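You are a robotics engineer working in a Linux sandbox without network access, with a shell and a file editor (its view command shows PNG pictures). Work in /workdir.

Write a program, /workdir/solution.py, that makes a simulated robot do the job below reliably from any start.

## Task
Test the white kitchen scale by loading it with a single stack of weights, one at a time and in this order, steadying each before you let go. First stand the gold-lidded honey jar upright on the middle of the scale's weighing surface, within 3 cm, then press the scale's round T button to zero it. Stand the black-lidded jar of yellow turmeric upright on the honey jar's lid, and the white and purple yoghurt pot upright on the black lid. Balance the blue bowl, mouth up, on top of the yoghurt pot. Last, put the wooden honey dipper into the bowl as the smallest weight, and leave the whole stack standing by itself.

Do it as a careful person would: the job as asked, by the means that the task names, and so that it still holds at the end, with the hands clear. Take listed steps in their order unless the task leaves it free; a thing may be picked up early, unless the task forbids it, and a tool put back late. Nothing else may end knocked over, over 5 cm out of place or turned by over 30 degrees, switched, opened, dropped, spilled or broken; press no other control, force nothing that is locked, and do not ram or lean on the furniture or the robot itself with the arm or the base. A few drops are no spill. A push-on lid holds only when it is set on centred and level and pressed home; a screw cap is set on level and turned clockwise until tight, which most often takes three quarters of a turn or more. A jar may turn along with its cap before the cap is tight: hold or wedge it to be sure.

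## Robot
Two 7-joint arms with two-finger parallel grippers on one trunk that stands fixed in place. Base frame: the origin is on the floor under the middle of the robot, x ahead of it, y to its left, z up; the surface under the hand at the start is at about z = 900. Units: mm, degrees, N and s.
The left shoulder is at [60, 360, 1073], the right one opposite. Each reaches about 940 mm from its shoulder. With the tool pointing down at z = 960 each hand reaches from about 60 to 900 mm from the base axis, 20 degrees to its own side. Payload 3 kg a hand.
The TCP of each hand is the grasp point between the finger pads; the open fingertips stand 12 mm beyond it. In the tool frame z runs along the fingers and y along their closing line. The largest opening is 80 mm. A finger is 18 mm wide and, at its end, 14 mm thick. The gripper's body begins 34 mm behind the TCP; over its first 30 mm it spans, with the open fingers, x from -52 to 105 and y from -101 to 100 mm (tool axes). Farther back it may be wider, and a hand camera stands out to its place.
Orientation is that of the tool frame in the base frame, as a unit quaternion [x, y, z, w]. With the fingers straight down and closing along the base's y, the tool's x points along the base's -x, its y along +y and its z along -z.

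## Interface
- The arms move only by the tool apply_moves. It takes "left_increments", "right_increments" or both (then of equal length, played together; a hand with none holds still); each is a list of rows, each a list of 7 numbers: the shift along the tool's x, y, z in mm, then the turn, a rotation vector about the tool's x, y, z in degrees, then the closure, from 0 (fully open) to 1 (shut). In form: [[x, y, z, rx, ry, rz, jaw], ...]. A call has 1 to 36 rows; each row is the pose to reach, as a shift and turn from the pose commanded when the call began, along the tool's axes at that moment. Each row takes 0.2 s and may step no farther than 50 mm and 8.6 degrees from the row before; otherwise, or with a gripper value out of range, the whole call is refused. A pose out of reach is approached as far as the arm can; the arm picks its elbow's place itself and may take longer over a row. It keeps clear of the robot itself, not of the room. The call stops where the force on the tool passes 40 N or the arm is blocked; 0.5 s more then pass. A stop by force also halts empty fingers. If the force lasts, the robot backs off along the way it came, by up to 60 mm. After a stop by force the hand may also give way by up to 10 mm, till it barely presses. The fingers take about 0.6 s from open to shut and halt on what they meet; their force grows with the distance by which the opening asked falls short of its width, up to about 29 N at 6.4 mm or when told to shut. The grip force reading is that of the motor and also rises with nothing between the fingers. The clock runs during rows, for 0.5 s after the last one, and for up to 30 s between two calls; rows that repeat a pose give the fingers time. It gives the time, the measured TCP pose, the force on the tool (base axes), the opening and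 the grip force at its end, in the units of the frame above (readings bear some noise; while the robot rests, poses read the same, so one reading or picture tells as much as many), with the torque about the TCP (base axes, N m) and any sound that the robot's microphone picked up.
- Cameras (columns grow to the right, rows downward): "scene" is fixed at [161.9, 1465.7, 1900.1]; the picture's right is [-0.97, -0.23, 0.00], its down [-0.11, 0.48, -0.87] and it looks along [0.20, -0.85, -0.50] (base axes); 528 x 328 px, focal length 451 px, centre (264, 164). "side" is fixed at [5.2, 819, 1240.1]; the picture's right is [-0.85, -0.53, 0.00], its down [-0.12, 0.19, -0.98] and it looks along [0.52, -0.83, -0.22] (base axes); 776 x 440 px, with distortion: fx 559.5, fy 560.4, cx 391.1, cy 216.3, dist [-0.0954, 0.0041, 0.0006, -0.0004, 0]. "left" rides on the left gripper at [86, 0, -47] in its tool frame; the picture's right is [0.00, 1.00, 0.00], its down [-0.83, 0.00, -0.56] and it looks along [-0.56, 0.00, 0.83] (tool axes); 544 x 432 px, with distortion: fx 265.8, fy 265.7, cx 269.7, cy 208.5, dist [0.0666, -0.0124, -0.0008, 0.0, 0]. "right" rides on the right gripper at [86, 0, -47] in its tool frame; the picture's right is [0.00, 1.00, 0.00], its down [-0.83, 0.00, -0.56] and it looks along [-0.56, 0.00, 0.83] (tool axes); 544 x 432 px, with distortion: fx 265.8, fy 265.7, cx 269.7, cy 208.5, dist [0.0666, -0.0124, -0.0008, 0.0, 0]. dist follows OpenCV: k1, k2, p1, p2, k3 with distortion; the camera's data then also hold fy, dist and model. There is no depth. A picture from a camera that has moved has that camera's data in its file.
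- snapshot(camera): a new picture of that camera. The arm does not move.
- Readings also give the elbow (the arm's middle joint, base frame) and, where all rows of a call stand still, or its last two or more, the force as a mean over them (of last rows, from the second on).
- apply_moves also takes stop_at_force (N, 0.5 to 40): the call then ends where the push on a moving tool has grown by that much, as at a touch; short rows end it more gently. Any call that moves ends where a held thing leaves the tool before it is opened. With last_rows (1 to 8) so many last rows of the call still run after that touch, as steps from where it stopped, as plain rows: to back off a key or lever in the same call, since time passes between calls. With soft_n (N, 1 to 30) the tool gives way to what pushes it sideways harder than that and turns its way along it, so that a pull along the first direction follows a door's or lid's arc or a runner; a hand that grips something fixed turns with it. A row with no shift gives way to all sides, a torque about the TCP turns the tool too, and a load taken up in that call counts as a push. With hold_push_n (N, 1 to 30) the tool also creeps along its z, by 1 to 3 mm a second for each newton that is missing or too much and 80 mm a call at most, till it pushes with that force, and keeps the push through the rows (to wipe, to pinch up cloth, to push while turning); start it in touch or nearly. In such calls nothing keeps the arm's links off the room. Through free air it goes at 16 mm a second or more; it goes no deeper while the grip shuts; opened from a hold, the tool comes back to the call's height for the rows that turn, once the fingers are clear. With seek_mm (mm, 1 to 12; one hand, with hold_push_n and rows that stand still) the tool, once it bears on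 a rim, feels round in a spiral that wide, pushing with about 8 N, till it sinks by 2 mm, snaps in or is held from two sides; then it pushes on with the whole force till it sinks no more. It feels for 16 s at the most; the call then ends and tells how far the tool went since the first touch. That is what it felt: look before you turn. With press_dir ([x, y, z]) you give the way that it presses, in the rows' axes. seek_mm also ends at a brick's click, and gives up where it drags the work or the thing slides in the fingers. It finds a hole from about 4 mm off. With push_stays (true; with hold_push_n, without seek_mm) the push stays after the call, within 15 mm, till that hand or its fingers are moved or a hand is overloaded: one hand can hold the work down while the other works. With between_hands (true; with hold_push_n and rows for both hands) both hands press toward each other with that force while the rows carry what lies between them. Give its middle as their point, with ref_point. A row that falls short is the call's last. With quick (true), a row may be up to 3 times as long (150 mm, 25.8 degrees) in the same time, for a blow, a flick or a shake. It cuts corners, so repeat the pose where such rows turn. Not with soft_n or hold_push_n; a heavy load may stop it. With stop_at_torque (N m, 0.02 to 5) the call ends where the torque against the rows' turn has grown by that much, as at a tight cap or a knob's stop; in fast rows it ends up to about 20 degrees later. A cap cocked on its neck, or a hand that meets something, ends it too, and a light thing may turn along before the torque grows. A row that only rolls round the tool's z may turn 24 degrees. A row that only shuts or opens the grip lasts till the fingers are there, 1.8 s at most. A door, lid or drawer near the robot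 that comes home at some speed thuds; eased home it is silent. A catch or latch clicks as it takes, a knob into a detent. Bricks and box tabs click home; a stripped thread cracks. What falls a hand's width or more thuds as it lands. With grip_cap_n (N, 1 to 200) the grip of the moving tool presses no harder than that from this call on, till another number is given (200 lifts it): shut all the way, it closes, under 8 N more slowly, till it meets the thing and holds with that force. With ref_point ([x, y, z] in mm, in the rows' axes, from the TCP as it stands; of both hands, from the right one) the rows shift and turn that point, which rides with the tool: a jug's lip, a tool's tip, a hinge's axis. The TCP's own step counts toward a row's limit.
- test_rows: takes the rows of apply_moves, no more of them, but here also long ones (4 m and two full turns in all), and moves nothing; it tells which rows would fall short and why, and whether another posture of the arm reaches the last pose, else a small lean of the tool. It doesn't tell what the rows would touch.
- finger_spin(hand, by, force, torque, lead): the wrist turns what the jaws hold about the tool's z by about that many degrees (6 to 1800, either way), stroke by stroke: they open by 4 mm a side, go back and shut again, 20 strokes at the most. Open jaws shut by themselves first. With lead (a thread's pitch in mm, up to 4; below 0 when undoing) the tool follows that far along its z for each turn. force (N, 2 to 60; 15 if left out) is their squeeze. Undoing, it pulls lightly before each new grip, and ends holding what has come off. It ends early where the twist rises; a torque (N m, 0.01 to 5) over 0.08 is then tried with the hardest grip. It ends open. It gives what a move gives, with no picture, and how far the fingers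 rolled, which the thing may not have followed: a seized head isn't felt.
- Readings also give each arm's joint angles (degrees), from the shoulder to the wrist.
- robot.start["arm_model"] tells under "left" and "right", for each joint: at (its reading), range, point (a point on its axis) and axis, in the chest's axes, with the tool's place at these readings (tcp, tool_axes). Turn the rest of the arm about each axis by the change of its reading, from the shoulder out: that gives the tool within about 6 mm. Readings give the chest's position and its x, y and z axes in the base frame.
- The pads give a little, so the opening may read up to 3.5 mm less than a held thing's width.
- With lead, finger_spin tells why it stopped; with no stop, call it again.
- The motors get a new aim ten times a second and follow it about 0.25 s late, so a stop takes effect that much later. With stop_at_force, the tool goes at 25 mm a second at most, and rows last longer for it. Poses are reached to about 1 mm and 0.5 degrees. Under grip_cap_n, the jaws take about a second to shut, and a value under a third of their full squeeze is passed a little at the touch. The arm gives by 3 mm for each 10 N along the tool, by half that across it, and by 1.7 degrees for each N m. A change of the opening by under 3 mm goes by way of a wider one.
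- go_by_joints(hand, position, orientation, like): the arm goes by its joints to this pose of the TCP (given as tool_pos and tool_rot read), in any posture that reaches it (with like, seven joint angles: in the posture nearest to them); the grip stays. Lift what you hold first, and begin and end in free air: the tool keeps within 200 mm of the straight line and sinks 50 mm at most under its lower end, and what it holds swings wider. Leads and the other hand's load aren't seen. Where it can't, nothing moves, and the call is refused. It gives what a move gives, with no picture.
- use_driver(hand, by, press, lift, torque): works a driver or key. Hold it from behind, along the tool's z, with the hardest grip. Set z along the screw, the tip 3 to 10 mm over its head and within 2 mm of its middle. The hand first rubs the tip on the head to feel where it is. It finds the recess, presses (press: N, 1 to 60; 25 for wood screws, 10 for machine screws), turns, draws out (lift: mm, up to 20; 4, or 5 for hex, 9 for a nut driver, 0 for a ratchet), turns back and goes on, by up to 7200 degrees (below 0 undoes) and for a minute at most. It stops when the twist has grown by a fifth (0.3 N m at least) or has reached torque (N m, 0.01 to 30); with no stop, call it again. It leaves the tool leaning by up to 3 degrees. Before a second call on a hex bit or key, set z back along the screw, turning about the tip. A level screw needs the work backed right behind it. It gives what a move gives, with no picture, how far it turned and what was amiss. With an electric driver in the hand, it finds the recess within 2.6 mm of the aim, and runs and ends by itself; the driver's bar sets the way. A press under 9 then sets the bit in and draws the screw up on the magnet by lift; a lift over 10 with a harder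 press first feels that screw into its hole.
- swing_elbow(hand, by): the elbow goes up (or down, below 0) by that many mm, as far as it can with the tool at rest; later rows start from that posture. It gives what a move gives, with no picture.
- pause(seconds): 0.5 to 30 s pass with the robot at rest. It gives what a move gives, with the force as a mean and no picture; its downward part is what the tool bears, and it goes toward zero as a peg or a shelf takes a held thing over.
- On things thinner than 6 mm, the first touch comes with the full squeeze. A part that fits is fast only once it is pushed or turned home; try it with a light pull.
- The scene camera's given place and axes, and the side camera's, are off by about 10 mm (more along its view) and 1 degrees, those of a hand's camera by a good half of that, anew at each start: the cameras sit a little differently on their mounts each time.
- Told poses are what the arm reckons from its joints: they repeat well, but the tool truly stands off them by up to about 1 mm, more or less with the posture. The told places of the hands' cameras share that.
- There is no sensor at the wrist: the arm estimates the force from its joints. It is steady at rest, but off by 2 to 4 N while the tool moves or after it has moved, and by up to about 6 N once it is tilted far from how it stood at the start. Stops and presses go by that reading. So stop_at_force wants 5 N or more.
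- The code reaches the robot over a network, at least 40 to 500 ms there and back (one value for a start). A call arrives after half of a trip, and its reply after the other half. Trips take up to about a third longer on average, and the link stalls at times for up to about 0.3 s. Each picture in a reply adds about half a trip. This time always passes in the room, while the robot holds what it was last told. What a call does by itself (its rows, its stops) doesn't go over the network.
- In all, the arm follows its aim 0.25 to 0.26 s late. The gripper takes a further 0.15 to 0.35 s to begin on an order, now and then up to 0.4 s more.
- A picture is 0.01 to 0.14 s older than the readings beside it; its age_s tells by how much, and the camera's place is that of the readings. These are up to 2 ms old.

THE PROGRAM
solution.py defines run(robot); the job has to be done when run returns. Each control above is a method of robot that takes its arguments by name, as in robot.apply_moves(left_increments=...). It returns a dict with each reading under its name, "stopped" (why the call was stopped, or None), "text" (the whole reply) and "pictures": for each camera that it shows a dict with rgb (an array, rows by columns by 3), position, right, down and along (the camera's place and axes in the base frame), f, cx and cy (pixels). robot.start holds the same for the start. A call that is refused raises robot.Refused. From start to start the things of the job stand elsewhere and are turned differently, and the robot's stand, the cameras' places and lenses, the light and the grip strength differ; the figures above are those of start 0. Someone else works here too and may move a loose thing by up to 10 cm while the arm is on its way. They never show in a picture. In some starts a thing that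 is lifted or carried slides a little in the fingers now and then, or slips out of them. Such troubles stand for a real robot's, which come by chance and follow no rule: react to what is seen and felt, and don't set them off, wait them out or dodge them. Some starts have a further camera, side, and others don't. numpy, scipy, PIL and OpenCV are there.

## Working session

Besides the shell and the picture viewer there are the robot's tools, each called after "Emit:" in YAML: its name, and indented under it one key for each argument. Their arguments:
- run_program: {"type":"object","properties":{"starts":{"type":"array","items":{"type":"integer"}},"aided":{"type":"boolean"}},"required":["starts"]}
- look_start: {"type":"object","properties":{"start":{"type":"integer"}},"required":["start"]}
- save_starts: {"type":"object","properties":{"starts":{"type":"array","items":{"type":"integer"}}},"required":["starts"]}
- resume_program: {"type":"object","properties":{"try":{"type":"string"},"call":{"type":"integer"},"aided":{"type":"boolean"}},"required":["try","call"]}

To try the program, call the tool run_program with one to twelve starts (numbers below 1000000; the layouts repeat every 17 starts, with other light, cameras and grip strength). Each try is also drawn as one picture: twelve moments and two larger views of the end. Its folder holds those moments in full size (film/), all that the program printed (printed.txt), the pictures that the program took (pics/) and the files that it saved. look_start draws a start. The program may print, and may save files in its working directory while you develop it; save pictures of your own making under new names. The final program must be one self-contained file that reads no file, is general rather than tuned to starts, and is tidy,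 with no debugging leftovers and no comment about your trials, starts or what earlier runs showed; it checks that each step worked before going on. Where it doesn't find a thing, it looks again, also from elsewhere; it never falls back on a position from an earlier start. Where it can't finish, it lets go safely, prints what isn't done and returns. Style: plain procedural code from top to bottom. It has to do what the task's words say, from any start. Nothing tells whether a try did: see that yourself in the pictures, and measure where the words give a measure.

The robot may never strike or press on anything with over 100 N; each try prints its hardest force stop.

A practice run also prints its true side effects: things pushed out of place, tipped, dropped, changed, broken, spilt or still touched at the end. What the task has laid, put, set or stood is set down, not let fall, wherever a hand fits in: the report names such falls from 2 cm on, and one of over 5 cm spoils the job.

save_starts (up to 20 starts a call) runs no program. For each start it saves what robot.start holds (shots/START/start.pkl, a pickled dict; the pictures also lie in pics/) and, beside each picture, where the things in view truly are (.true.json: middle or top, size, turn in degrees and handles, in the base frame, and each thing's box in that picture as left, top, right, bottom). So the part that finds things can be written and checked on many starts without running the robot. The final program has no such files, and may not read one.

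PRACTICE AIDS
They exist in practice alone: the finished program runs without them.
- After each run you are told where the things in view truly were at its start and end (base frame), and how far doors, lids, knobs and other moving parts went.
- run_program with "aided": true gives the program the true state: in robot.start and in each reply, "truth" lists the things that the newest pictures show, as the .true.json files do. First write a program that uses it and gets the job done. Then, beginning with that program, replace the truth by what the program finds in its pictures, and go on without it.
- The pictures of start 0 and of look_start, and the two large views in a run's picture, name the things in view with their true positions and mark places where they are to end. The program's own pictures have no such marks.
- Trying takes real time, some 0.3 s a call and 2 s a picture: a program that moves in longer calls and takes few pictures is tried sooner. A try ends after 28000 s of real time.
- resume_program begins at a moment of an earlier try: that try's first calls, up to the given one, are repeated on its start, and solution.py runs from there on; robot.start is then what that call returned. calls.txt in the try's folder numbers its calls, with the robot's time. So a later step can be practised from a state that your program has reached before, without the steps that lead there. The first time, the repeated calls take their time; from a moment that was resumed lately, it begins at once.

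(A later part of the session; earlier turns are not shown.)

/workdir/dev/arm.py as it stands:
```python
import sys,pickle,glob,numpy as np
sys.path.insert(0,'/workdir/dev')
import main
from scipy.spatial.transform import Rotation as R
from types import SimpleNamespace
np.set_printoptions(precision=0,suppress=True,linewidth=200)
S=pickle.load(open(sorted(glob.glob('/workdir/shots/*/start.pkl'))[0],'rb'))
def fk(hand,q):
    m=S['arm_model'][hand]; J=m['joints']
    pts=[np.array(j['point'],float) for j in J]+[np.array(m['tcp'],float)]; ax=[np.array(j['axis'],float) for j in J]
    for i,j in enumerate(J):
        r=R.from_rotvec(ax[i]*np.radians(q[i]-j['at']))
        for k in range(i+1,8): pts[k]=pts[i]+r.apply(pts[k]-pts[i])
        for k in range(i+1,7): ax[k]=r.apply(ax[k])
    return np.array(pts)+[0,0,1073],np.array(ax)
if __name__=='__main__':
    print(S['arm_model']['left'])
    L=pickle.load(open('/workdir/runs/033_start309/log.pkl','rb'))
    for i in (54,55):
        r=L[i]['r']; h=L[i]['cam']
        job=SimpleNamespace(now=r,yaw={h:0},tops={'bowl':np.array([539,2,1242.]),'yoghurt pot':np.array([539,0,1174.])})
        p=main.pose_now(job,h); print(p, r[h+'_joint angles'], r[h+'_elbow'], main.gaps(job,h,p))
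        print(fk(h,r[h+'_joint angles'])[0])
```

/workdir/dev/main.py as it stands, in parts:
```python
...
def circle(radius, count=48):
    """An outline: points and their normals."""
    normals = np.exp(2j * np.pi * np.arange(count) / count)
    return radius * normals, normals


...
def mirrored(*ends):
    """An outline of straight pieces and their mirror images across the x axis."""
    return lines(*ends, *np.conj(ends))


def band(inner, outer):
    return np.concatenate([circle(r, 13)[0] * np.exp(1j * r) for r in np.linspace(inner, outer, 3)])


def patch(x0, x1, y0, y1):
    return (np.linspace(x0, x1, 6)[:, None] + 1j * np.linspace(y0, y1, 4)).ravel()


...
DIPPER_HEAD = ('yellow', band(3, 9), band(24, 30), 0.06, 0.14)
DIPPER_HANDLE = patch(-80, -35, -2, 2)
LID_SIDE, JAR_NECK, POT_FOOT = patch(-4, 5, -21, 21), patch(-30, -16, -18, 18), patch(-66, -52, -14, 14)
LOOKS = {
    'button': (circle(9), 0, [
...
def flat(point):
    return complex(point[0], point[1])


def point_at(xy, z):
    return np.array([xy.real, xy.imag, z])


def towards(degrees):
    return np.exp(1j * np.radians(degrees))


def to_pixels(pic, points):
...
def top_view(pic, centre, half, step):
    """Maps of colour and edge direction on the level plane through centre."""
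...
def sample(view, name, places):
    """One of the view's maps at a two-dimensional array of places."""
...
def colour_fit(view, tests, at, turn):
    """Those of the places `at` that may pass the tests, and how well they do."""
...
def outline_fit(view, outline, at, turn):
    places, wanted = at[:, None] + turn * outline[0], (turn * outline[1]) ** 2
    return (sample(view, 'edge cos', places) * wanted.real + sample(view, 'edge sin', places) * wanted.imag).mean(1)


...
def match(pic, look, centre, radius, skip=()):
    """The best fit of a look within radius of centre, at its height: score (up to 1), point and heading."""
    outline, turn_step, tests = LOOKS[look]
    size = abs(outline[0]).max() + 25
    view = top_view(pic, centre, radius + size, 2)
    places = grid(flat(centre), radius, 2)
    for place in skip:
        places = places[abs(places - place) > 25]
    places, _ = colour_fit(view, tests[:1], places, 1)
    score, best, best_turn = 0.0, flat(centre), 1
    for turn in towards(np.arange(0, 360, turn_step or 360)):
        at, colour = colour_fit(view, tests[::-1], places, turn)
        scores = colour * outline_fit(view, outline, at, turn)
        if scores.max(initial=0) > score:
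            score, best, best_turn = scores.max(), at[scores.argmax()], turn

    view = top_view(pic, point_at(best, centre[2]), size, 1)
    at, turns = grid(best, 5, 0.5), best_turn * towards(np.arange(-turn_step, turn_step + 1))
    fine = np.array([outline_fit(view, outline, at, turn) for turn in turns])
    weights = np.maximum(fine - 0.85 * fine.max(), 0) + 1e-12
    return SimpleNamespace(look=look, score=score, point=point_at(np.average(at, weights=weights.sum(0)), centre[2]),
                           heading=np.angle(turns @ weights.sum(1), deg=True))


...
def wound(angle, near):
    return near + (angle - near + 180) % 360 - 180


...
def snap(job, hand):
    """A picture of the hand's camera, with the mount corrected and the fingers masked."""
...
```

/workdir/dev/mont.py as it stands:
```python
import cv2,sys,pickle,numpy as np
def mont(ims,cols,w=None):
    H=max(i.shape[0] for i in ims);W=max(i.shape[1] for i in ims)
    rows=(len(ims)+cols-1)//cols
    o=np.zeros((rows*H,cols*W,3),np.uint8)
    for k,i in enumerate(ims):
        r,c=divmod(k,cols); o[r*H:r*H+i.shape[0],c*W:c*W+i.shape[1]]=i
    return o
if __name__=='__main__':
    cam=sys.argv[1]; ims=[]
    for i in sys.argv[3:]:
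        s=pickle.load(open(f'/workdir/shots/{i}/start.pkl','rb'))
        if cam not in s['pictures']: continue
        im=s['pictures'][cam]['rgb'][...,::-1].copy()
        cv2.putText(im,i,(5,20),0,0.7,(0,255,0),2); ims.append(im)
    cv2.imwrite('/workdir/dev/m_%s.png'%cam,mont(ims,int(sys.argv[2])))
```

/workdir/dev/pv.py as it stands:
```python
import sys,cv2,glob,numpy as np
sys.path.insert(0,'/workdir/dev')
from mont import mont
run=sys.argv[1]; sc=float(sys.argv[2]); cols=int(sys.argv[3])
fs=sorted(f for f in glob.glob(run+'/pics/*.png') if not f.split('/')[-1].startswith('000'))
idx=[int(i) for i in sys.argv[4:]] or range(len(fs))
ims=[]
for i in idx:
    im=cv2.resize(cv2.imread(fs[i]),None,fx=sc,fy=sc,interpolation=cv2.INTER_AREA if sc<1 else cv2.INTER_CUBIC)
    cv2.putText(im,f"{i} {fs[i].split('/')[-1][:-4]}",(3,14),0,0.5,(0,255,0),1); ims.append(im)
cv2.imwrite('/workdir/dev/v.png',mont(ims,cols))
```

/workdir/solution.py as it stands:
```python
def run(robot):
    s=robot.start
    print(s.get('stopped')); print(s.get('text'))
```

Emit:
resume_program:
  try: "runs/032_start306"
  call: 74

```text
start 306: the program ran to its end; ended at 143 s after 0 calls; force stops 1, the hardest at 40 N; side effects: scale tare is still touched; picture: runs/034_start306/film.png
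truly, at the start (base frame, mm): honey jar middle [367.0, -266.0, 948.0], turned 114.0 degrees; kitchen scale pan top [438.0, 0.0, 918.0], turned -90.0 degrees; kitchen scale tare button middle [334.0, -55.0, 919.0], slid to -0.0 (shut 0.0, open 2.0); turmeric jar middle [578.0, 158.0, 943.0], turned -170.0 degrees; lid middle [367.0, -266.0, 992.0], turned 114.0 degrees; yoghurt pot middle [336.0, 325.0, 934.0], turned -123.0 degrees; black jar lid middle [578.0, 158.0, 982.0], turned -170.0 degrees; cereal bowl middle [500.0, -233.0, 934.0], turned -90.0 degrees; honey dipper middle [777.0, -148.0, 908.0], turned -132.0 degrees; kitchen scale middle [420.0, 0.0, 909.0], turned -90.0 degrees; cooktop plus key middle [528.0, 426.0, 958.0], slid to -0.0 (shut 0.0, open 2.0); tea strainer middle [515.0, -500.0, 924.0], turned 82.0 degrees; wooden spoon middle [630.0, 315.0, 908.0], turned 2.0 degrees; cooktop minus key middle [528.0, 477.0, 958.0], slid to -0.0 (shut 0.0, open 2.0); dried flower middle [694.0, 104.0, 921.0], turned -90.0 degrees
truly, at the end (base frame, mm): honey jar middle [438.0, 1.0, 966.0], turned 114.0 degrees; kitchen scale pan top [438.0, 0.0, 918.0], turned -90.0 degrees; kitchen scale tare button middle [334.0, -55.0, 917.0], slid to 1.9 (shut 0.0, open 2.0); turmeric jar middle [578.0, 158.0, 943.0], turned -170.0 degrees; lid middle [438.0, 1.0, 1010.0], turned 114.0 degrees; yoghurt pot middle [336.0, 325.0, 934.0], turned -123.0 degrees; black jar lid middle [578.0, 158.0, 982.0], turned -170.0 degrees; cereal bowl middle [500.0, -233.0, 934.0], turned -90.0 degrees; honey dipper middle [777.0, -148.0, 908.0], turned -132.0 degrees; kitchen scale middle [420.0, 0.0, 909.0], turned -90.0 degrees; top drawer unit drawer middle [441.0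, 0.0, 779.0], slid to 0.0 (shut 0.0, open 475.0); second drawer unit drawer middle [441.0, 0.0, 635.0], slid to 0.0 (shut 0.0, open 475.0); dried flower middle [694.0, 104.0, 921.0], turned -90.0 degrees; cooktop plus key middle [528.0, 426.0, 958.0], slid to -0.0 (shut 0.0, open 2.0); cooktop minus key middle [528.0, 477.0, 958.0], slid to -0.0 (shut 0.0, open 2.0); white plate middle [740.0, -2.0, 910.0], turned -90.0 degrees
truly, parts that move: kitchen scale tare button slides from 0 (shut) to 2 (open) mm: -0 at the start, -0 to 1.9 on the way, 1.9 at the end; cooktop plus key slides from 0 (shut) to 2 (open) mm: -0 at the start, -0 to -0 on the way, -0 at the end; cooktop minus key slides from 0 (shut) to 2 (open) mm: -0 at the start, -0 to -0 on the way, -0 at the end; cooktop power key slides from 0 (shut) to 2 (open) mm: -0 at the start, -0 to -0 on the way, -0 at the end; top drawer unit drawer slides from 0 (shut) to 475 (open) mm: 0 at the start, 0 to 0 on the way, 0 at the end; second drawer unit drawer slides from 0 (shut) to 475 (open) mm: 0 at the start, 0 to 0 on the way, 0 at the end
stopped in row 9 (right hand): the force on the tool passed its limit at 40 N (the readings are from after the stop); the commanded pose is now the measured one
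clock: 142.7
left_tool_pos: [348.9, 399.5, 1289.1]
left_tool_rot: [-0.002, 0.985, -0.004, -0.174]
left_wrist_force: [2.3, -0.3, 0.4]
left_ft_torque: [-0.04, 0.1, -0.22]
left_gripper_width: 80.0
left_grasp_force: 0.1
left_joint angles: [6.8, -31.6, -8.8, 114.2, -4.7, 117.0, -1.1]
left_elbow: [-34.0, 384.0, 1385.0]
right_tool_pos: [335.9, -54.5, 931.2]
right_tool_rot: [0.001, 1.0, 0.003, 0.001]
right_wrist_force: [-0.1, -0.1, 2.6]
right_ft_torque: [-0.04, 0.07, -0.03]
right_gripper_width: 0.0
right_grasp_force: 0.8
right_joint angles: [9.1, -12.3, 40.5, 153.0, 13.5, 36.9, 38.2]
right_elbow: [46.0, -308.0, 1395.2]
right joints allow a turn about the tool's z of: [110.0, -250.0]
chest position: [-0.1, -0.0, 1073.0]
chest axes: [[1.0, 0.0, 0.0], [0.0, 1.0, 0.0], [0.0, 0.0, 1.0]]
heard: click
stops so far: 1, the hardest at 40 N
stopped in row 9 (right hand): the force on the tool passed its limit at 40 N (the readings are from after the stop); the commanded pose is now the measured one
```

```bash
cd /workdir; cp dev/main.py solution.py; python3 - <<'E'
import re
s=open('dev/arm.py').read()
s=s.replace("m=S['arm_model'][hand]; J=m['joints']","m=S['arm_model'][hand]; J=[dict(point=p,axis=a,at=t) for p,a,t in zip(m['point'],m['axis'],m['at'])]").replace("    print(S['arm_model']['left'])\n","")
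open('dev/arm.py','w').write(s)
E
python3 dev/arm.py; ls runs/033_start309/film; sed -n 240,252p runs/033_start309/calls.txt
```

```text
[ 729.   46. 1124.  -12.  -12.    0.] [9.5, 29.1, 22.2, 75.1, -15.3, 66.7, 21.2] [271.9, 292.9, 1311.9] [1000.    9.   51.]
[[  60.  360. 1073.]
 [  60.  360. 1073.]
 [ 212.  335. 1349.]
 [ 272.  293. 1312.]
 [ 615.  101. 1310.]
 [ 615.  101. 1310.]
 [ 709.   50. 1223.]
 [ 729.   46. 1125.]]
[ 737.  -10. 1126.   28.  -12.    0.] [22.6, 43.9, 17.4, 48.4, -22.8, 83.9, 63.9] [305.0, 231.0, 1246.1] [1000.   20.   60.]
[[  60.  360. 1073.]
 [  60.  360. 1073.]
 [ 262.  276. 1301.]
 [ 305.  231. 1246.]
 [ 629.   21. 1321.]
 [ 629.   21. 1321.]
 [ 718.  -20. 1224.]
 [ 737.  -10. 1126.]]
00_0s.png
01_28s.png
02_53s.png
03_80s.png
04_106s.png
05_135s.png
06_172s.png
07_216s.png
08_274s.png
09_339s.png
10_420s.png
11_498s.png
240 388.1 s apply_moves
241 388.3 s test_rows
242 389.3 s apply_moves
243 393.8 s apply_moves
244 396.0 s apply_moves
245 396.2 s snapshot
246 396.5 s test_rows
247 398.8 s apply_moves
248 401.2 s apply_moves
249 403.4 s apply_moves
250 403.6 s snapshot
251 404.2 s test_rows
252 406.5 s apply_moves
```

```bash
cd /workdir; grep -n -B8 -A10 'no grip' runs/033_start308/out.txt | cut -c1-170; ls runs/*/log.pkl | wc -l; nproc; free -g | head -2; ls dev
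```

```text
77
2
               total        used        free      shared  buff/cache   available
Mem:               3           0           3           0           0           3
__pycache__
aid1.py
aid2.py
arm.py
cand.pkl
cont.py
data.py
dist.py
e1.py
e10.py
e11.py
e2.py
e3.py
e4.py
e5.py
e6.py
e7.py
e8.py
e9.py
evf.py
evl.py
evp.py
evt.py
f_h.png
f_t.png
f_y.png
fpeval.py
fpeval2.py
knock.py
knock2.py
lib.py
lyeval.py
m_left.png
m_right.png
m_scene.png
m_side.png
main.py
main_v1.py
main_v2.py
mont.py
mounts.pkl
off.py
pv.py
pv2.py
see.py
see0.py
show.sh
sum.py
tab.py
tr.py
v.png
view.py
wrap.py
```

```bash
cd /workdir; sed -n '/yoghurt pot stands/,/bowl stands/p' runs/033_start308/out.txt | cut -c1-170; ls runs/032_start308/pics/*.png | tail -16; sed -n 118,165p runs/032_start308/calls.txt | tr '\n' ';'; python3 dev/pv.py runs/032_start308 1 3 30 31 32 33 34 35
```

```text
the yoghurt pot stands 1.6 mm off centre
[126] snap #30 right search/measure/look_at/snap at [ 616.3 -166.6 1174.4]
      bowl 0.96 [ 549.6 -182.7  968. ]  err [-0.4  0.3]
[130] snap #31 right stack_on/take/still_there/snap at [ 509.9 -269.2 1014.4]
      bowl 0.82 [ 550.8 -182.5  968. ]  err [0.8 0.5]
[132] add_to_stack/stack_on/take/grip right [ 519.3 -246.2  948.3] w 11.0 F [-1.4, 0.3, -1.8]  
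[136] stack_on/set_down/touch_down/glide right [ 459.4  -16.  1222.8] w 11.0 F [0.3, 0.4, -1.0] touch 
[138] add_to_stack/stack_on/let_go/grip right [ 459.5  -16.  1222.8] w 36.0 F [-0.3, 0.4, 1.0]  
[142] snap #32 right count_stack/measure/look_at/snap at [ 472.6   42.  1367. ]
      bowl 0.96 [ 488.9   49.4 1242. ]  err [0.9 0.4]
the bowl stands 1.3 mm off centre
runs/032_start308/pics/125_left.png
runs/032_start308/pics/128_left.png
runs/032_start308/pics/132_left.png
runs/032_start308/pics/150_left.png
runs/032_start308/pics/155_right.png
runs/032_start308/pics/159_right.png
runs/032_start308/pics/163_right.png
runs/032_start308/pics/166_right.png
runs/032_start308/pics/171_right.png
runs/032_start308/pics/185_right.png
runs/032_start308/pics/189_right.png
runs/032_start308/pics/194_right.png
runs/032_start308/pics/208_right.png
runs/032_start308/pics/213_right.png
runs/032_start308/pics/226_right.png
runs/032_start308/pics/229_right.png
118 201.2 s apply_moves;119 203.3 s apply_moves;120 203.5 s test_rows;121 205.4 s apply_moves;122 205.6 s snapshot;123 209.8 s apply_moves;124 210.0 s test_rows;125 213.7 s apply_moves;126 213.8 s snapshot;127 214.2 s test_rows;128 216.9 s apply_moves;129 218.2 s apply_moves;130 218.4 s snapshot;131 218.7 s test_rows;132 220.0 s apply_moves;133 222.7 s apply_moves;134 222.9 s snapshot;135 223.2 s test_rows;136 224.8 s apply_moves;137 225.0 s snapshot;138 225.3 s test_rows;139 227.8 s apply_moves;140 229.1 s apply_moves;141 229.3 s snapshot;142 233.0 s apply_moves;143 234.3 s apply_moves;144 238.9 s apply_moves;145 243.2 s apply_moves;146 244.3 s apply_moves;147 247.2 s apply_moves;148 248.7 s pause;149 250.0 s apply_moves;150 252.1 s apply_moves;151 252.3 s test_rows;152 255.2 s apply_moves;153 255.4 s snapshot;154 255.7 s test_rows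;155 259.0 s apply_moves;156 261.4 s apply_moves;157 261.6 s snapshot;158 262.4 s test_rows;159 264.9 s apply_moves;160 266.4 s apply_moves;161 266.6 s snapshot;162 270.3 s apply_moves;163 272.0 s apply_moves;164 274.7 s apply_moves;165 279.6 s apply_moves;
```

View /workdir/dev/v.png

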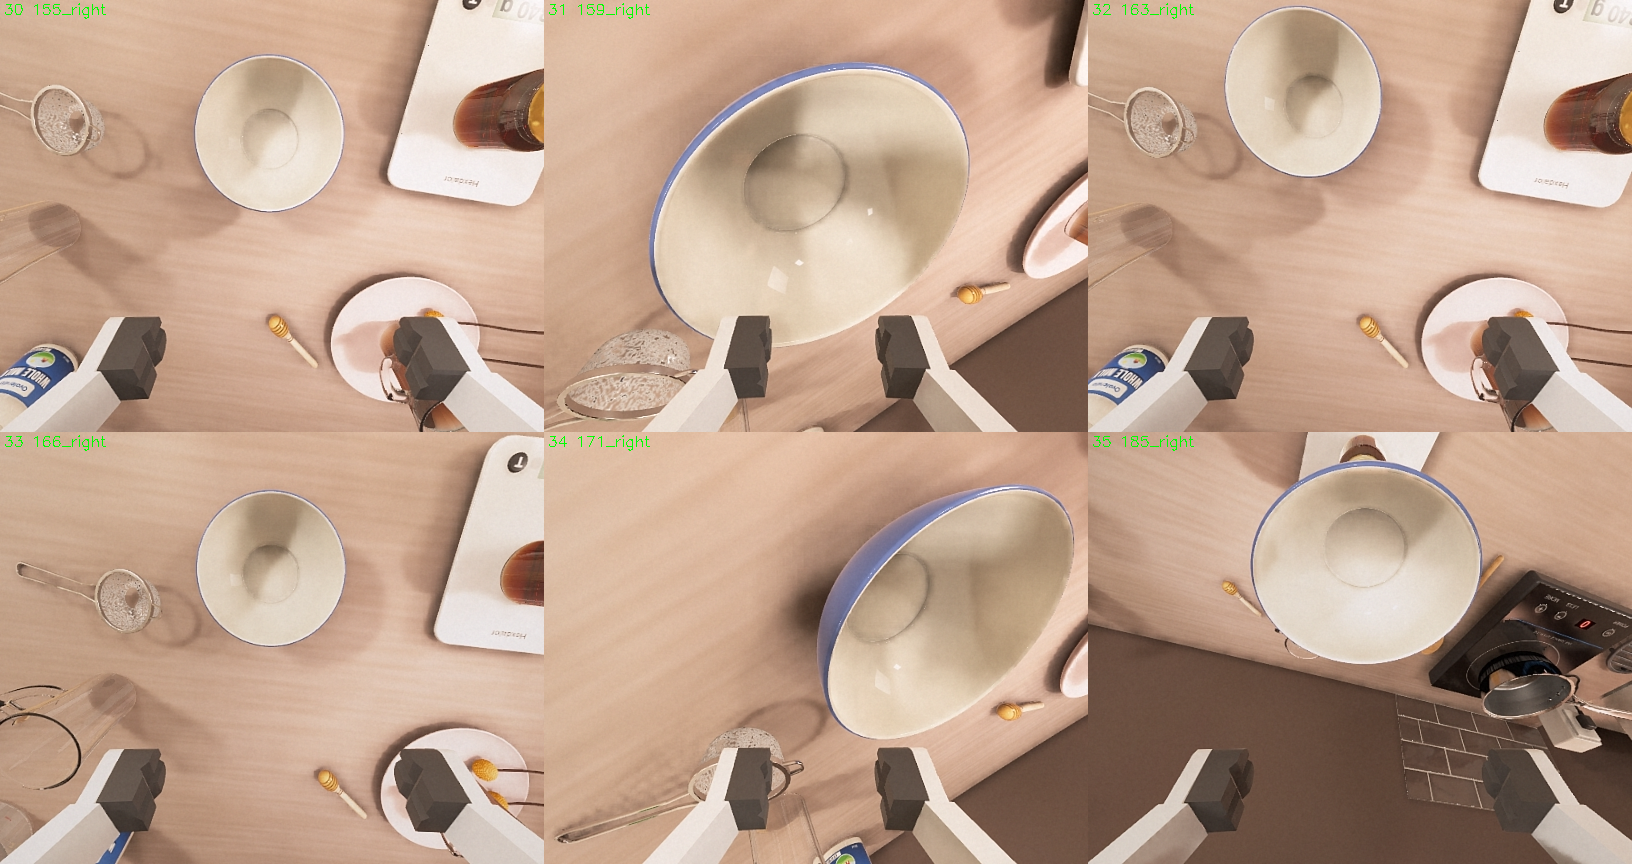

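```bash
cd /workdir; cat > dev/dset.py <<'E'
import sys,pickle,glob,numpy as np,cv2
sys.path.insert(0,'/workdir/dev')
import main
from types import SimpleNamespace as NS
def mkpic(e):
    h=e['cam']
    job=NS(robot=NS(snapshot=lambda camera:{'pictures':{h:e['pic']}}),mount={h:np.zeros(6)},now=e['r'],yaw={h:0})
    return main.snap(job,h)
if __name__=='__main__':
    out=[];seen=set()
    for f in sorted(glob.glob('/workdir/runs/*/log.pkl'))[::-1]:
        try: L=pickle.load(open(f,'rb'))
        except Exception as x: continue
        for i,e in enumerate(L):
            if not isinstance(e,dict) or e.get('cam') not in('left','right') or 'tag' not in e or 'r' not in e: continue
            t=[t for t in e.get('truth') or [] if t['name']=='honey dipper']
            if not t or t[0]['centre'][2]>915 or e['cam']+'_tool_rot' not in e['r']: continue
            t=t[0]; head=main.point_at(complex(*t['centre'][:2])+38*main.towards(t['yaw']),911)
            pic=mkpic(e); d=np.linalg.norm(head-pic['position']); px=main.to_pixels(pic,np.array([head,2*np.array(t['centre'])-head]))
            if d>270 or (px<15).any() or (px>[529,417]).any() or not pic['clear'][px[:,1].astype(int),px[:,0].astype(int)].all(): continue
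            pic['rgb']=cv2.imencode('.png',pic['rgb'])[1]; pic['clear']=cv2.imencode('.png',pic['clear'])[1]
            out.append(dict(name=f.split('/')[-2]+f'#{i}',pic=pic,head=head,yaw=t['yaw'],d=d,tag=e['tag']))
    pickle.dump(out,open('/workdir/dev/dset.pkl','wb')); print(len(out),len({o['name'].split('start')[1].split('#')[0] for o in out}))
E
time python3 dev/dset.py
cat > dev/dv.py <<'E'
import sys,pickle,numpy as np,cv2
sys.path.insert(0,'/workdir/dev')
import main
from mont import mont
D=pickle.load(open('/workdir/dev/dset.pkl','rb'))
def load(o):
    p=dict(o['pic']); p['rgb']=cv2.imdecode(p['rgb'],1); p['clear']=cv2.imdecode(p['clear'],0); return p
if __name__=='__main__':
    ims=[]
    for o in D[::max(1,len(D)//40)][:40]:
        p=load(o); m=main.match(p,'dipper',o['head'],14)
        xs=np.arange(-40,24,.33); ys=np.arange(-20,20,.33)
        z=main.flat(m.point)+main.towards(m.heading)*(xs[None]+1j*ys[:,None])
        px=main.to_pixels(p,np.stack([z.real,z.imag,np.full(z.shape,911.)],-1)).astype(np.float32)
        im=cv2.remap(p['rgb'],px,None,cv2.INTER_LINEAR)[...,::-1].copy()
        cv2.putText(im,f"{o['name'][9:]} {o['d']:.0f}",(3,12),0,0.4,(0,255,0),1); cv2.circle(im,(121,60),1,(255,0,0)); ims.append(im)
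    cv2.imwrite('/workdir/dev/v.png',mont(ims,8))
E
python3 dev/dv.py
```

```text
271 43
real	0m7.037s
user	0m4.502s
sys	0m2.216s
```

View /workdir/dev/v.png

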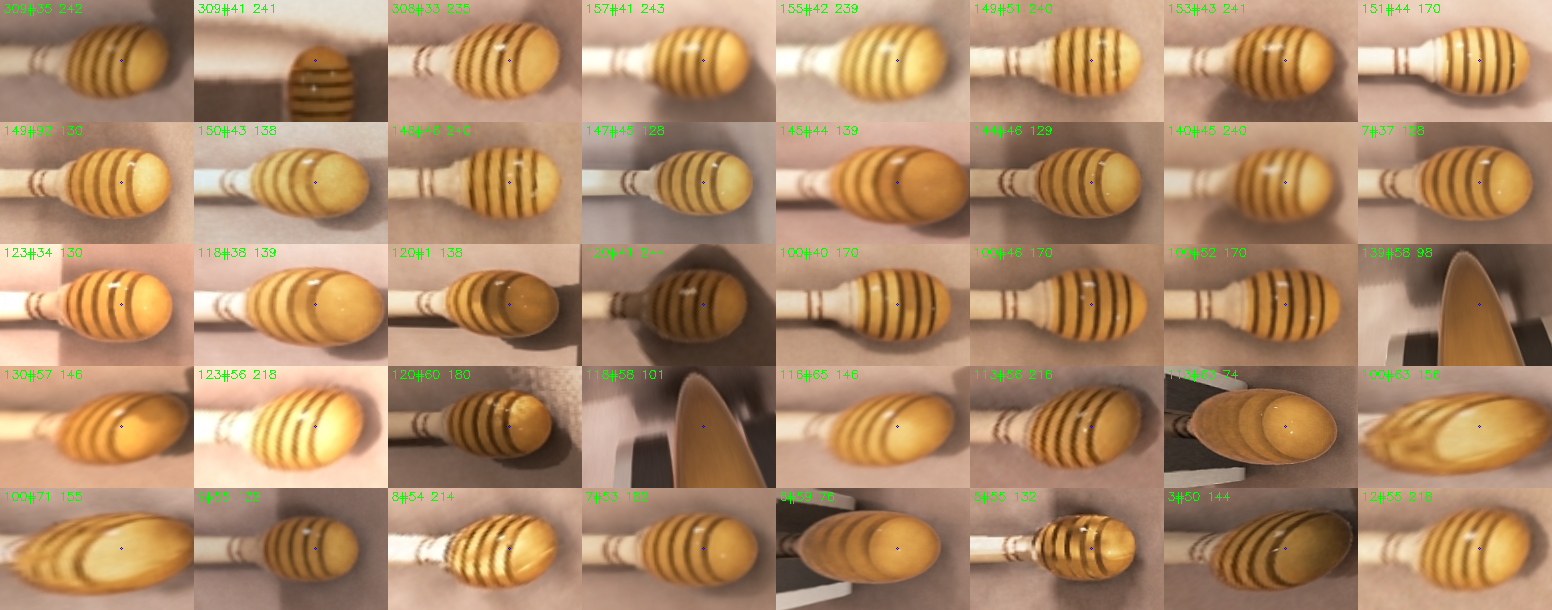

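```bash
cd /workdir; python3 - <<'E'
s=open('dev/main.py').read()
s=s.replace('''DIPPER_HANDLE = patch(-80, -35, -2, 2)
''','''DIPPER_HANDLE = patch(-80, -35, -2, 2)
DIPPER_GROOVES = mirrored(*[(x + 1j, x + 4j) for x in range(-12, 2)])
''')
s=s.replace('''    places, _ = colour_fit(view, tests[:1], places, 1)
''','''    places, _ = colour_fit(view, tests[:1], places, 1)
    grooves = top_view(pic, centre, radius + 15, 1) if look == 'dipper' and radius < 150 else None
''')
s=s.replace('''        scores = colour * outline_fit(view, outline, at, turn)
''','''        scores = colour * outline_fit(view, outline, at, turn)
        if grooves:     # they tell the handle from a streak of light beside the head
            scores *= np.clip(0.75 + outline_fit(grooves, DIPPER_GROOVES, at, turn), 0, 1)
''')
open('dev/main.py','w').write(s)
E
cat > dev/de.py <<'E'
import sys,numpy as np
sys.path.insert(0,'/workdir/dev')
import main,main_v2
from dv import D,load
rows=[]
for o in D:
    if not('measure' in o['tag'] or 'still_there' in o['tag']): continue
    p=load(o); r=14 if 'still' in o['tag'] else 130
    a=main_v2.match(p,'dipper',o['head'],r); b=main.match(p,'dipper',o['head'],r)
    v=main.top_view(p,b.point,25,1); g=main.outline_fit(v,main.DIPPER_GROOVES,np.array([main.flat(b.point)]),main.towards(b.heading))[0]
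    e=lambda m:(np.linalg.norm(m.point-o['head']),main.wound(m.heading-o['yaw'],0))
    rows.append((b.score,a.score,g,*e(a),*e(b),o['d'],o['name'],o['tag'][-22:]))
rows.sort()
print(len(rows))
for r in rows[:32]: print('new %.2f old %.2f g %.2f | old %.1f %.0f new %.1f %.0f d %.0f %s %s'%r)
print(np.percentile([r[2] for r in rows],[1,5,25,50,95]))
print('bad',[r[-2] for r in rows if r[5]>7 or abs(r[6])>8])
E
time python3 dev/de.py
```

```text
125
new 0.46 old 0.46 g 0.44 | old 9.9 -1 new 9.9 -1 d 128 021_start120#5 /take/still_there/snap
new 0.46 old 0.68 g -0.17 | old 8.7 98 new 12.1 98 d 128 033_start309#38 /take/still_there/snap
new 0.47 old 0.69 g -0.24 | old 8.7 98 new 12.2 99 d 127 033_start309#42 /take/still_there/snap
new 0.48 old 0.48 g 0.43 | old 9.5 0 new 9.5 0 d 162 021_start120#7 /take/still_there/snap
new 0.54 old 0.70 g 0.70 | old 9.9 90 new 3.5 2 d 241 033_start309#43 h/measure/look_at/snap
new 0.58 old 0.69 g 0.71 | old 10.0 90 new 3.5 2 d 241 033_start309#39 h/measure/look_at/snap
new 0.58 old 0.68 g 0.59 | old 10.0 90 new 3.7 2 d 241 033_start309#41 h/measure/look_at/snap
new 0.59 old 0.66 g 0.70 | old 8.2 92 new 3.3 2 d 240 033_start309#45 h/measure/look_at/snap
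new 0.60 old 0.71 g 0.60 | old 11.1 91 new 3.9 2 d 240 033_start309#37 h/measure/look_at/snap
new 0.62 old 0.70 g 0.10 | old 11.1 93 new 10.1 94 d 165 033_start309#44 /take/still_there/snap
new 0.63 old 0.63 g 0.44 | old 10.2 1 new 10.2 1 d 241 021_start120#4 h/measure/look_at/snap
new 0.67 old 0.67 g 0.64 | old 9.4 1 new 9.4 1 d 240 022_start120#58 h/measure/look_at/snap
new 0.68 old 0.70 g 0.18 | old 11.3 93 new 10.3 94 d 165 033_start309#40 /take/still_there/snap
new 0.69 old 0.69 g 0.54 | old 2.9 2 new 2.9 2 d 243 033_start309#46 h/measure/look_at/snap
new 0.71 old 0.71 g 0.54 | old 8.4 1 new 8.4 1 d 240 014_start120#40 h/measure/look_at/snap
new 0.73 old 0.92 g -0.08 | old 1.4 0 new 0.7 1 d 139 027_start146#46 /take/still_there/snap
new 0.73 old 0.87 g 0.13 | old 8.3 2 new 9.0 2 d 243 031_start157#41 h/measure/look_at/snap
new 0.75 old 0.75 g 0.59 | old 9.6 0 new 9.6 0 d 128 022_start120#59 /take/still_there/snap
new 0.77 old 0.77 g 0.67 | old 3.3 -0 new 3.3 -0 d 128 026_start147#45 /take/still_there/snap
new 0.77 old 0.77 g 0.54 | old 10.4 -0 new 10.4 -0 d 240 021_start120#6 h/measure/look_at/snap
new 0.78 old 0.78 g 0.73 | old 4.7 0 new 4.7 0 d 128 027_start154#57 /take/still_there/snap
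new 0.78 old 0.78 g 0.63 | old 5.1 0 new 5.1 0 d 130 025_start143#44 /take/still_there/snap
new 0.79 old 0.79 g 0.53 | old 9.8 2 new 9.8 2 d 246 022_start120#56 h/measure/look_at/snap
new 0.79 old 0.79 g 0.63 | old 10.7 2 new 10.7 2 d 244 020_start120#41 h/measure/look_at/snap
new 0.79 old 0.79 g 0.73 | old 7.1 -0 new 7.1 -0 d 127 031_start156#46 /take/still_there/snap
new 0.80 old 0.80 g 0.47 | old 10.7 0 new 10.7 0 d 139 021_start120#3 /take/still_there/snap
new 0.80 old 0.83 g 0.35 | old 2.2 2 new 2.2 2 d 242 027_start146#45 h/measure/look_at/snap
new 0.80 old 0.89 g 0.16 | old 5.2 1 new 5.1 1 d 135 031_start149#50 /take/still_there/snap
new 0.80 old 0.88 g 0.06 | old 6.8 1 new 7.8 1 d 246 027_start154#53 h/measure/look_at/snap
new 0.80 old 0.80 g 0.66 | old 6.4 1 new 6.4 1 d 129 031_start149#52 /take/still_there/snap
new 0.81 old 0.81 g 0.43 | old 0.9 1 new 0.9 1 d 128 027_start146#48 /take/still_there/snap
new 0.81 old 0.81 g 0.64 | old 10.2 2 new 10.2 2 d 245 014_start120#38 h/measure/look_at/snap
[-0.14711858  0.16248782  0.4264939   0.55898808  0.76357258]
bad ['021_start120#5', '033_start309#38', '033_start309#42', '021_start120#7', '033_start309#44', '021_start120#4', '022_start120#58', '033_start309#40', '014_start120#40', '031_start157#41', '022_start120#59', '021_start120#6', '022_start120#56', '020_start120#41', '031_start156#46', '021_start120#3', '027_start154#53', '014_start120#38', '022_start120#57', '021_start120#1', '026_start150#45', '027_start149#91', '031_start149#51', '026_start141#40', '026_start150#44', '026_start148#46', '026_start148#45', '031_start157#42', '026_start141#42', '031_start149#49', '022_start7#36', '027_start149#89', '026_start148#44', '026_start148#43', '031_start156#44', '026_start148#47', '031_start156#43', '022_start7#33', '022_start7#37',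 '027_start152#48', '026_start141#41', '026_start150#42', '027_start152#46', '022_start7#34', '022_start100#37', '026_start150#43', '014_start100#39', '022_start7#35']
real	0m12.763s
user	0m12.021s
sys	0m1.291s
```

```bash
cd /workdir; python3 - <<'E'
s=open('dev/main.py').read()
s=s.replace("scores *= np.clip(0.75 + outline_fit(grooves, DIPPER_GROOVES, at, turn), 0, 1)","scores *= 0.8 + 0.7 * outline_fit(grooves, DIPPER_GROOVES, at, turn)")
s=s.replace("score (up to 1), point","score (about 1 if good), point")
open('dev/main.py','w').write(s)
E
python3 dev/de.py | head -20; cat > dev/dfp.py <<'E'
import sys,numpy as np
sys.path.insert(0,'/workdir/dev')
import main,main_v2
from dv import D,load
rows=[]
for o in D:
    if not('measure' in o['tag']): continue
    p=load(o); h=main.flat(o['head'])
    for c in (h-10+170j,h):
        c=main.point_at(c,911); skip=[h,h+12,h-12,h+12j,h-12j]
        a=main_v2.match(p,'dipper',c,130,skip); b=main.match(p,'dipper',c,130,skip)
        rows.append((b.score,a.score,*(b.point-o['head'])[:2],o['name']))
rows.sort(reverse=True)
for r in rows[:10]: print('new %.2f old %.2f at %.0f %.0f %s'%r)
import pickle
from dset import mkpic
L=pickle.load(open('/workdir/runs/033_start309/log.pkl','rb'))
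for i in (54,55,64,65):
    p=mkpic(L[i]); c=np.array([805,28,911.]); print(i,main_v2.match(p,'dipper',c,70).score,main.match(p,'dipper',c,70).score)
E
python3 dev/dfp.py
```

```text
125
new 0.48 old 0.46 g 0.44 | old 9.9 -1 new 9.9 -1 d 128 021_start120#5 /take/still_there/snap
new 0.48 old 0.68 g -0.17 | old 8.7 98 new 12.1 98 d 128 033_start309#38 /take/still_there/snap
new 0.49 old 0.69 g -0.24 | old 8.7 98 new 12.2 99 d 127 033_start309#42 /take/still_there/snap
new 0.58 old 0.48 g 0.43 | old 9.5 0 new 9.5 0 d 162 021_start120#7 /take/still_there/snap
new 0.68 old 0.70 g 0.70 | old 9.9 90 new 3.5 2 d 241 033_start309#43 h/measure/look_at/snap
new 0.70 old 0.70 g 0.72 | old 11.3 93 new 2.7 6 d 165 033_start309#40 /take/still_there/snap
new 0.73 old 0.68 g 0.59 | old 10.0 90 new 3.7 2 d 241 033_start309#41 h/measure/look_at/snap
new 0.74 old 0.69 g 0.71 | old 10.0 90 new 3.5 2 d 241 033_start309#39 h/measure/look_at/snap
new 0.75 old 0.70 g 0.76 | old 11.1 93 new 2.7 7 d 165 033_start309#44 /take/still_there/snap
new 0.75 old 0.87 g 0.13 | old 8.3 2 new 9.0 2 d 243 031_start157#41 h/measure/look_at/snap
new 0.75 old 0.63 g 0.44 | old 10.2 1 new 10.2 1 d 241 021_start120#4 h/measure/look_at/snap
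new 0.75 old 0.71 g 0.62 | old 11.1 91 new 3.8 2 d 240 033_start309#37 h/measure/look_at/snap
new 0.76 old 0.92 g -0.08 | old 1.4 0 new 0.7 1 d 139 027_start146#46 /take/still_there/snap
new 0.76 old 0.66 g 0.70 | old 8.2 92 new 3.3 2 d 240 033_start309#45 h/measure/look_at/snap
new 0.79 old 0.89 g 0.16 | old 5.2 1 new 5.1 1 d 135 031_start149#50 /take/still_there/snap
new 0.80 old 0.88 g 0.06 | old 6.8 1 new 7.8 1 d 246 027_start154#53 h/measure/look_at/snap
new 0.81 old 0.87 g 0.20 | old 3.6 1 new 4.2 1 d 241 025_start142#45 h/measure/look_at/snap
new 0.82 old 0.83 g 0.35 | old 2.2 2 new 2.2 2 d 242 027_start146#45 h/measure/look_at/snap
new 0.83 old 0.67 g 0.64 | old 9.4 1 new 9.4 1 d 240 022_start120#58 h/measure/look_at/snap
new 0.47 old 0.55 at -39 275 014_start100#39
new 0.30 old 0.33 at -49 195 026_start147#41
new 0.27 old 0.32 at -11 164 027_start146#45
new 0.25 old 0.27 at -61 208 014_start120#38
new 0.25 old 0.27 at -61 208 022_start120#56
new 0.24 old 0.26 at -63 202 020_start120#41
new 0.24 old 0.26 at -54 198 027_start154#53
new 0.23 old 0.26 at -57 195 031_start157#41
new 0.22 old 0.28 at -31 239 022_start7#33
new 0.21 old 0.25 at -54 212 022_start123#33
54 0.5818027024450297 0.617544965942827
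55 0.34153262694159825 0.3239047326312807
64 0.588210738918935 0.5858396184343182
65 0.3593268296754223 0.40235196434044723
```

```bash
cd /workdir; cat > dev/fset.py <<'E'
import sys,pickle,glob,numpy as np,cv2
sys.path.insert(0,'/workdir/dev')
import main
from dset import mkpic
out=[]
for f in sorted(glob.glob('/workdir/runs/*/log.pkl'))[::-1]:
    try: L=pickle.load(open(f,'rb'))
    except Exception as x: continue
    pan=[t['centre'] if 'centre' in t else t['top'] for e in L if isinstance(e,dict) for t in e.get('truth') or [] if t['name']=='kitchen scale tare button']
    if not pan: continue
    c=np.array([pan[0][0]+104+255,pan[0][1]+55+30,911.]); n=0
    for i,e in enumerate(L):
        if not isinstance(e,dict) or e.get('cam') not in('left','right') or 'tag' not in e or 'r' not in e or e['cam']+'_tool_rot' not in e['r']: continue
        pic=mkpic(e); d=np.linalg.norm(c-pic['position']); px=main.to_pixels(pic,c[None])
        if d>340 or (px<25).any() or (px>[519,300]).any() or n>3: continue
        n+=1; pic['rgb']=cv2.imencode('.png',pic['rgb'])[1]; pic['clear']=cv2.imencode('.png',pic['clear'])[1]
        out.append(dict(name=f.split('/')[-2]+f'#{i}',pic=pic,c=c,d=d))
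L=pickle.load(open('/workdir/runs/033_start309/log.pkl','rb'))
for i in (54,55,63,64,65):
    pic=mkpic(L[i]); pic['rgb']=cv2.imencode('.png',pic['rgb'])[1]; pic['clear']=cv2.imencode('.png',pic['clear'])[1]
    out.append(dict(name=f'309#{i}',pic=pic,c=np.array([805,28,911.]),d=0))
pickle.dump(out,open('/workdir/dev/fset.pkl','wb')); print(len(out))
E
python3 dev/fset.py; cat > dev/de2.py <<'E'
import sys,pickle,numpy as np
sys.path.insert(0,'/workdir/dev')
import main
from dv import D,load
F=pickle.load(open('/workdir/dev/fset.pkl','rb'))
P=[(load(o),o) for o in D if 'measure' in o['tag']]; N=[(load(o),o) for o in F]
for lo,hi,w in ((-12,2,4),(-8,1,4),(-7,3,4),(-9,-1,4)):
    main.DIPPER_GROOVES=main.mirrored(*[(x+1j,x+w*1j) for x in range(lo,hi)])
    a=sorted((main.match(p,'dipper',o['head'],20).score,o['name'][4:]) for p,o in P)
    b=sorted((main.match(p,'dipper',o['c'],60).score,o['name']) for p,o in N)[::-1]
    print(lo,hi,w,'true',' '.join('%.2f'%x[0] for x in a[:8]),'false',' '.join('%.2f %s'%x for x in b[:6]))
E
python3 dev/de2.py
```

```text
104
-12 2 4 true 0.68 0.73 0.74 0.75 0.75 0.75 0.76 0.80 false 0.83 022_start120#31 0.75 015_start120#31 0.72 018_start120#38 0.70 026_start150#31 0.70 018_start120#65 0.67 021_start120#38
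-8 1 4 true 0.71 0.73 0.74 0.75 0.76 0.77 0.78 0.79 false 0.87 022_start120#31 0.77 015_start120#31 0.76 026_start150#31 0.74 018_start120#38 0.70 018_start120#65 0.70 309#64
-7 3 4 true 0.71 0.73 0.74 0.74 0.75 0.77 0.82 0.83 false 0.89 022_start120#31 0.74 026_start150#31 0.71 015_start120#31 0.69 018_start120#38 0.69 018_start120#65 0.68 018_start120#56
-9 -1 4 true 0.71 0.72 0.74 0.75 0.76 0.77 0.78 0.79 false 0.85 022_start120#31 0.82 015_start120#31 0.78 026_start150#31 0.76 018_start120#38 0.73 018_start120#65 0.72 309#64
```

```bash
cd /workdir; cat > dev/de3.py <<'E'
import sys,pickle,numpy as np,cv2
sys.path.insert(0,'/workdir/dev')
import main,main_v2
from dv import D,load
from mont import mont
F=pickle.load(open('/workdir/dev/fset.pkl','rb'))
N=[(load(o),o) for o in F]
b=sorted([(main.match(p,'dipper',o['c'],60),p,o) for p,o in N],key=lambda x:-x[0].score)
ims=[]
for m,p,o in b[:20]:
    xs=np.arange(-100,40,.5); ys=np.arange(-40,40,.5)
    z=main.flat(m.point)+main.towards(m.heading)*(xs[None]+1j*ys[:,None])
    px=main.to_pixels(p,np.stack([z.real,z.imag,np.full(z.shape,911.)],-1)).astype(np.float32)
    im=cv2.remap(p['rgb'],px,None,cv2.INTER_LINEAR)[...,::-1].copy()
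    cv2.putText(im,f"{o['name'][-7:]} {m.score:.2f} old {main_v2.match(p,'dipper',o['c'],60).score:.2f} d{o['d']:.0f}",(3,12),0,0.4,(0,255,0),1); cv2.circle(im,(200,80),1,(255,0,0)); ims.append(im)
cv2.imwrite('/workdir/dev/v.png',mont(ims,5))
E
python3 dev/de3.py
```

```text
(no output)
```

View /workdir/dev/v.png

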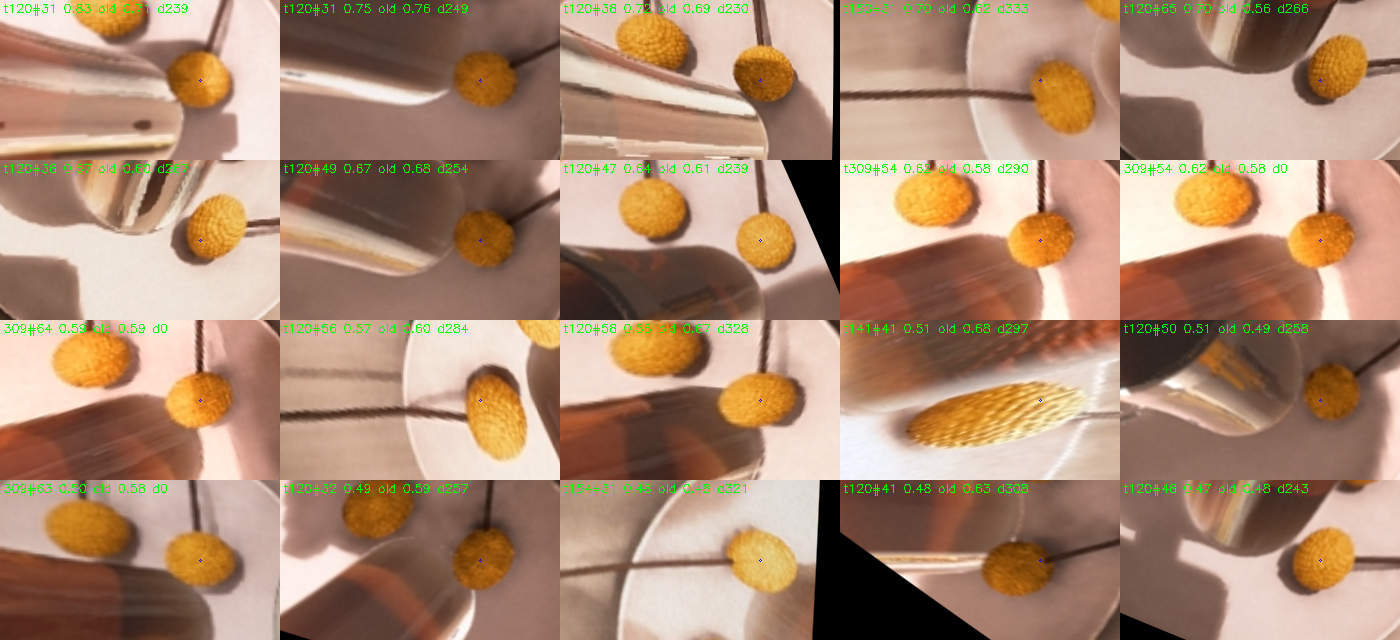

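```bash
cd /workdir; cat > dev/de4.py <<'E'
import sys,pickle,numpy as np,cv2
sys.path.insert(0,'/workdir/dev')
import main
from main import patch,band,sample
from dv import D,load
np.set_printoptions(precision=2,suppress=True,linewidth=220)
F=pickle.load(open('/workdir/dev/fset.pkl','rb'))
def feats(p,m):
    v=main.top_view(p,m.point,111,2); a=np.array([[main.flat(m.point)]]); t=main.towards(m.heading)
    f=lambda n,ar:float(sample(v,n,a+t*ar).mean())
    H=main.DIPPER_HANDLE; S=np.r_[patch(-80,-35,8,12),patch(-80,-35,-12,-8)]; NK=patch(-34,-18,-2,2); NS=np.r_[patch(-34,-22,10,14),patch(-34,-22,-14,-10)]
    return [m.score,f('yellow',H),f('yellow',H)-f('yellow',S),f('red',H),f('red',S)-f('red',H),f('yellow',band(3,9)),f('yellow',band(3,9))-f('yellow',H),f('yellow',NK)-f('yellow',NS),f('yellow',H)-f('red',H)-f('yellow',S)+f('red',S)]
T=np.array([feats(p,main.match(p,'dipper',o['head'],20)) for p,o in ((load(o),o) for o in D if 'measure' in o['tag'] or 'still' in o['tag'])])
T=T[T[:,0]>0.55]
print('score yH yH-yS rH rS-rH yHead yHead-yH yNeck hue')
print(np.percentile(T,[0,2,5,25,50,95,100],axis=0))
N=np.array(sorted([feats(p,main.match(p,'dipper',o['c'],60)) for p,o in ((load(o),o) for o in F)])[::-1])
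print(N[:22])
E
python3 dev/de4.py
```

```text
score yH yH-yS rH rS-rH yHead yHead-yH yNeck hue
[[ 0.58 -0.02 -0.09 -0.02  0.03  0.23  0.13 -0.05  0.04]
 [ 0.71  0.   -0.07 -0.01  0.03  0.28  0.15 -0.    0.06]
 [ 0.75  0.03 -0.05  0.01  0.04  0.3   0.16  0.01  0.06]
 [ 0.91  0.09 -0.01  0.05  0.07  0.32  0.19  0.03  0.09]
 [ 1.    0.12  0.01  0.08  0.09  0.33  0.21  0.05  0.1 ]
 [ 1.15  0.15  0.05  0.16  0.14  0.35  0.3   0.09  0.13]
 [ 1.2   0.17  0.05  0.17  0.18  0.36  0.34  0.11  0.19]]
[[ 0.83  0.07 -0.03  0.13  0.12  0.43  0.36 -0.02  0.09]
 [ 0.75  0.08  0.    0.15  0.04  0.43  0.35  0.05  0.05]
 [ 0.72  0.08 -0.08  0.13  0.1   0.43  0.35 -0.    0.02]
 [ 0.7   0.09 -0.01  0.15  0.04  0.34  0.25  0.01  0.03]
 [ 0.7   0.05 -0.03  0.1   0.07  0.37  0.32 -0.05  0.04]
 [ 0.67  0.04 -0.04  0.05  0.09  0.39  0.35 -0.04  0.05]
 [ 0.67  0.13  0.02  0.17  0.03  0.44  0.31  0.02  0.04]
 [ 0.64  0.07 -0.11  0.15  0.11  0.41  0.34 -0.04 -0.  ]
 [ 0.62  0.09 -0.09  0.14  0.15  0.42  0.33  0.02  0.06]
 [ 0.62  0.09 -0.09  0.14  0.15  0.42  0.33  0.02  0.06]
 [ 0.59  0.08 -0.09  0.18  0.13  0.42  0.34  0.03  0.04]
 [ 0.57  0.1  -0.    0.17  0.01  0.39  0.29  0.01  0.01]
 [ 0.56  0.13  0.02  0.29 -0.05  0.45  0.33  0.11 -0.03]
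 [ 0.51  0.18 -0.03  0.21  0.07  0.3   0.12  0.21  0.04]
 [ 0.51  0.12 -0.    0.19  0.02  0.39  0.27 -0.02  0.01]
 [ 0.5   0.13 -0.1   0.29  0.06  0.47  0.33 -0.03 -0.04]
 [ 0.49  0.09 -0.03  0.21  0.08  0.44  0.35  0.02  0.05]
 [ 0.48  0.08  0.02  0.17 -0.07  0.35  0.27  0.06 -0.05]
 [ 0.48  0.14  0.04  0.17  0.08  0.35  0.21  0.11  0.12]
 [ 0.47  0.05 -0.03  0.14  0.06  0.45  0.4  -0.04  0.02]
 [ 0.47  0.11  0.01  0.21  0.05  0.43  0.33  0.06  0.06]
 [ 0.46  0.07 -0.08  0.12  0.08  0.31  0.24  0.05  0.  ]]
```

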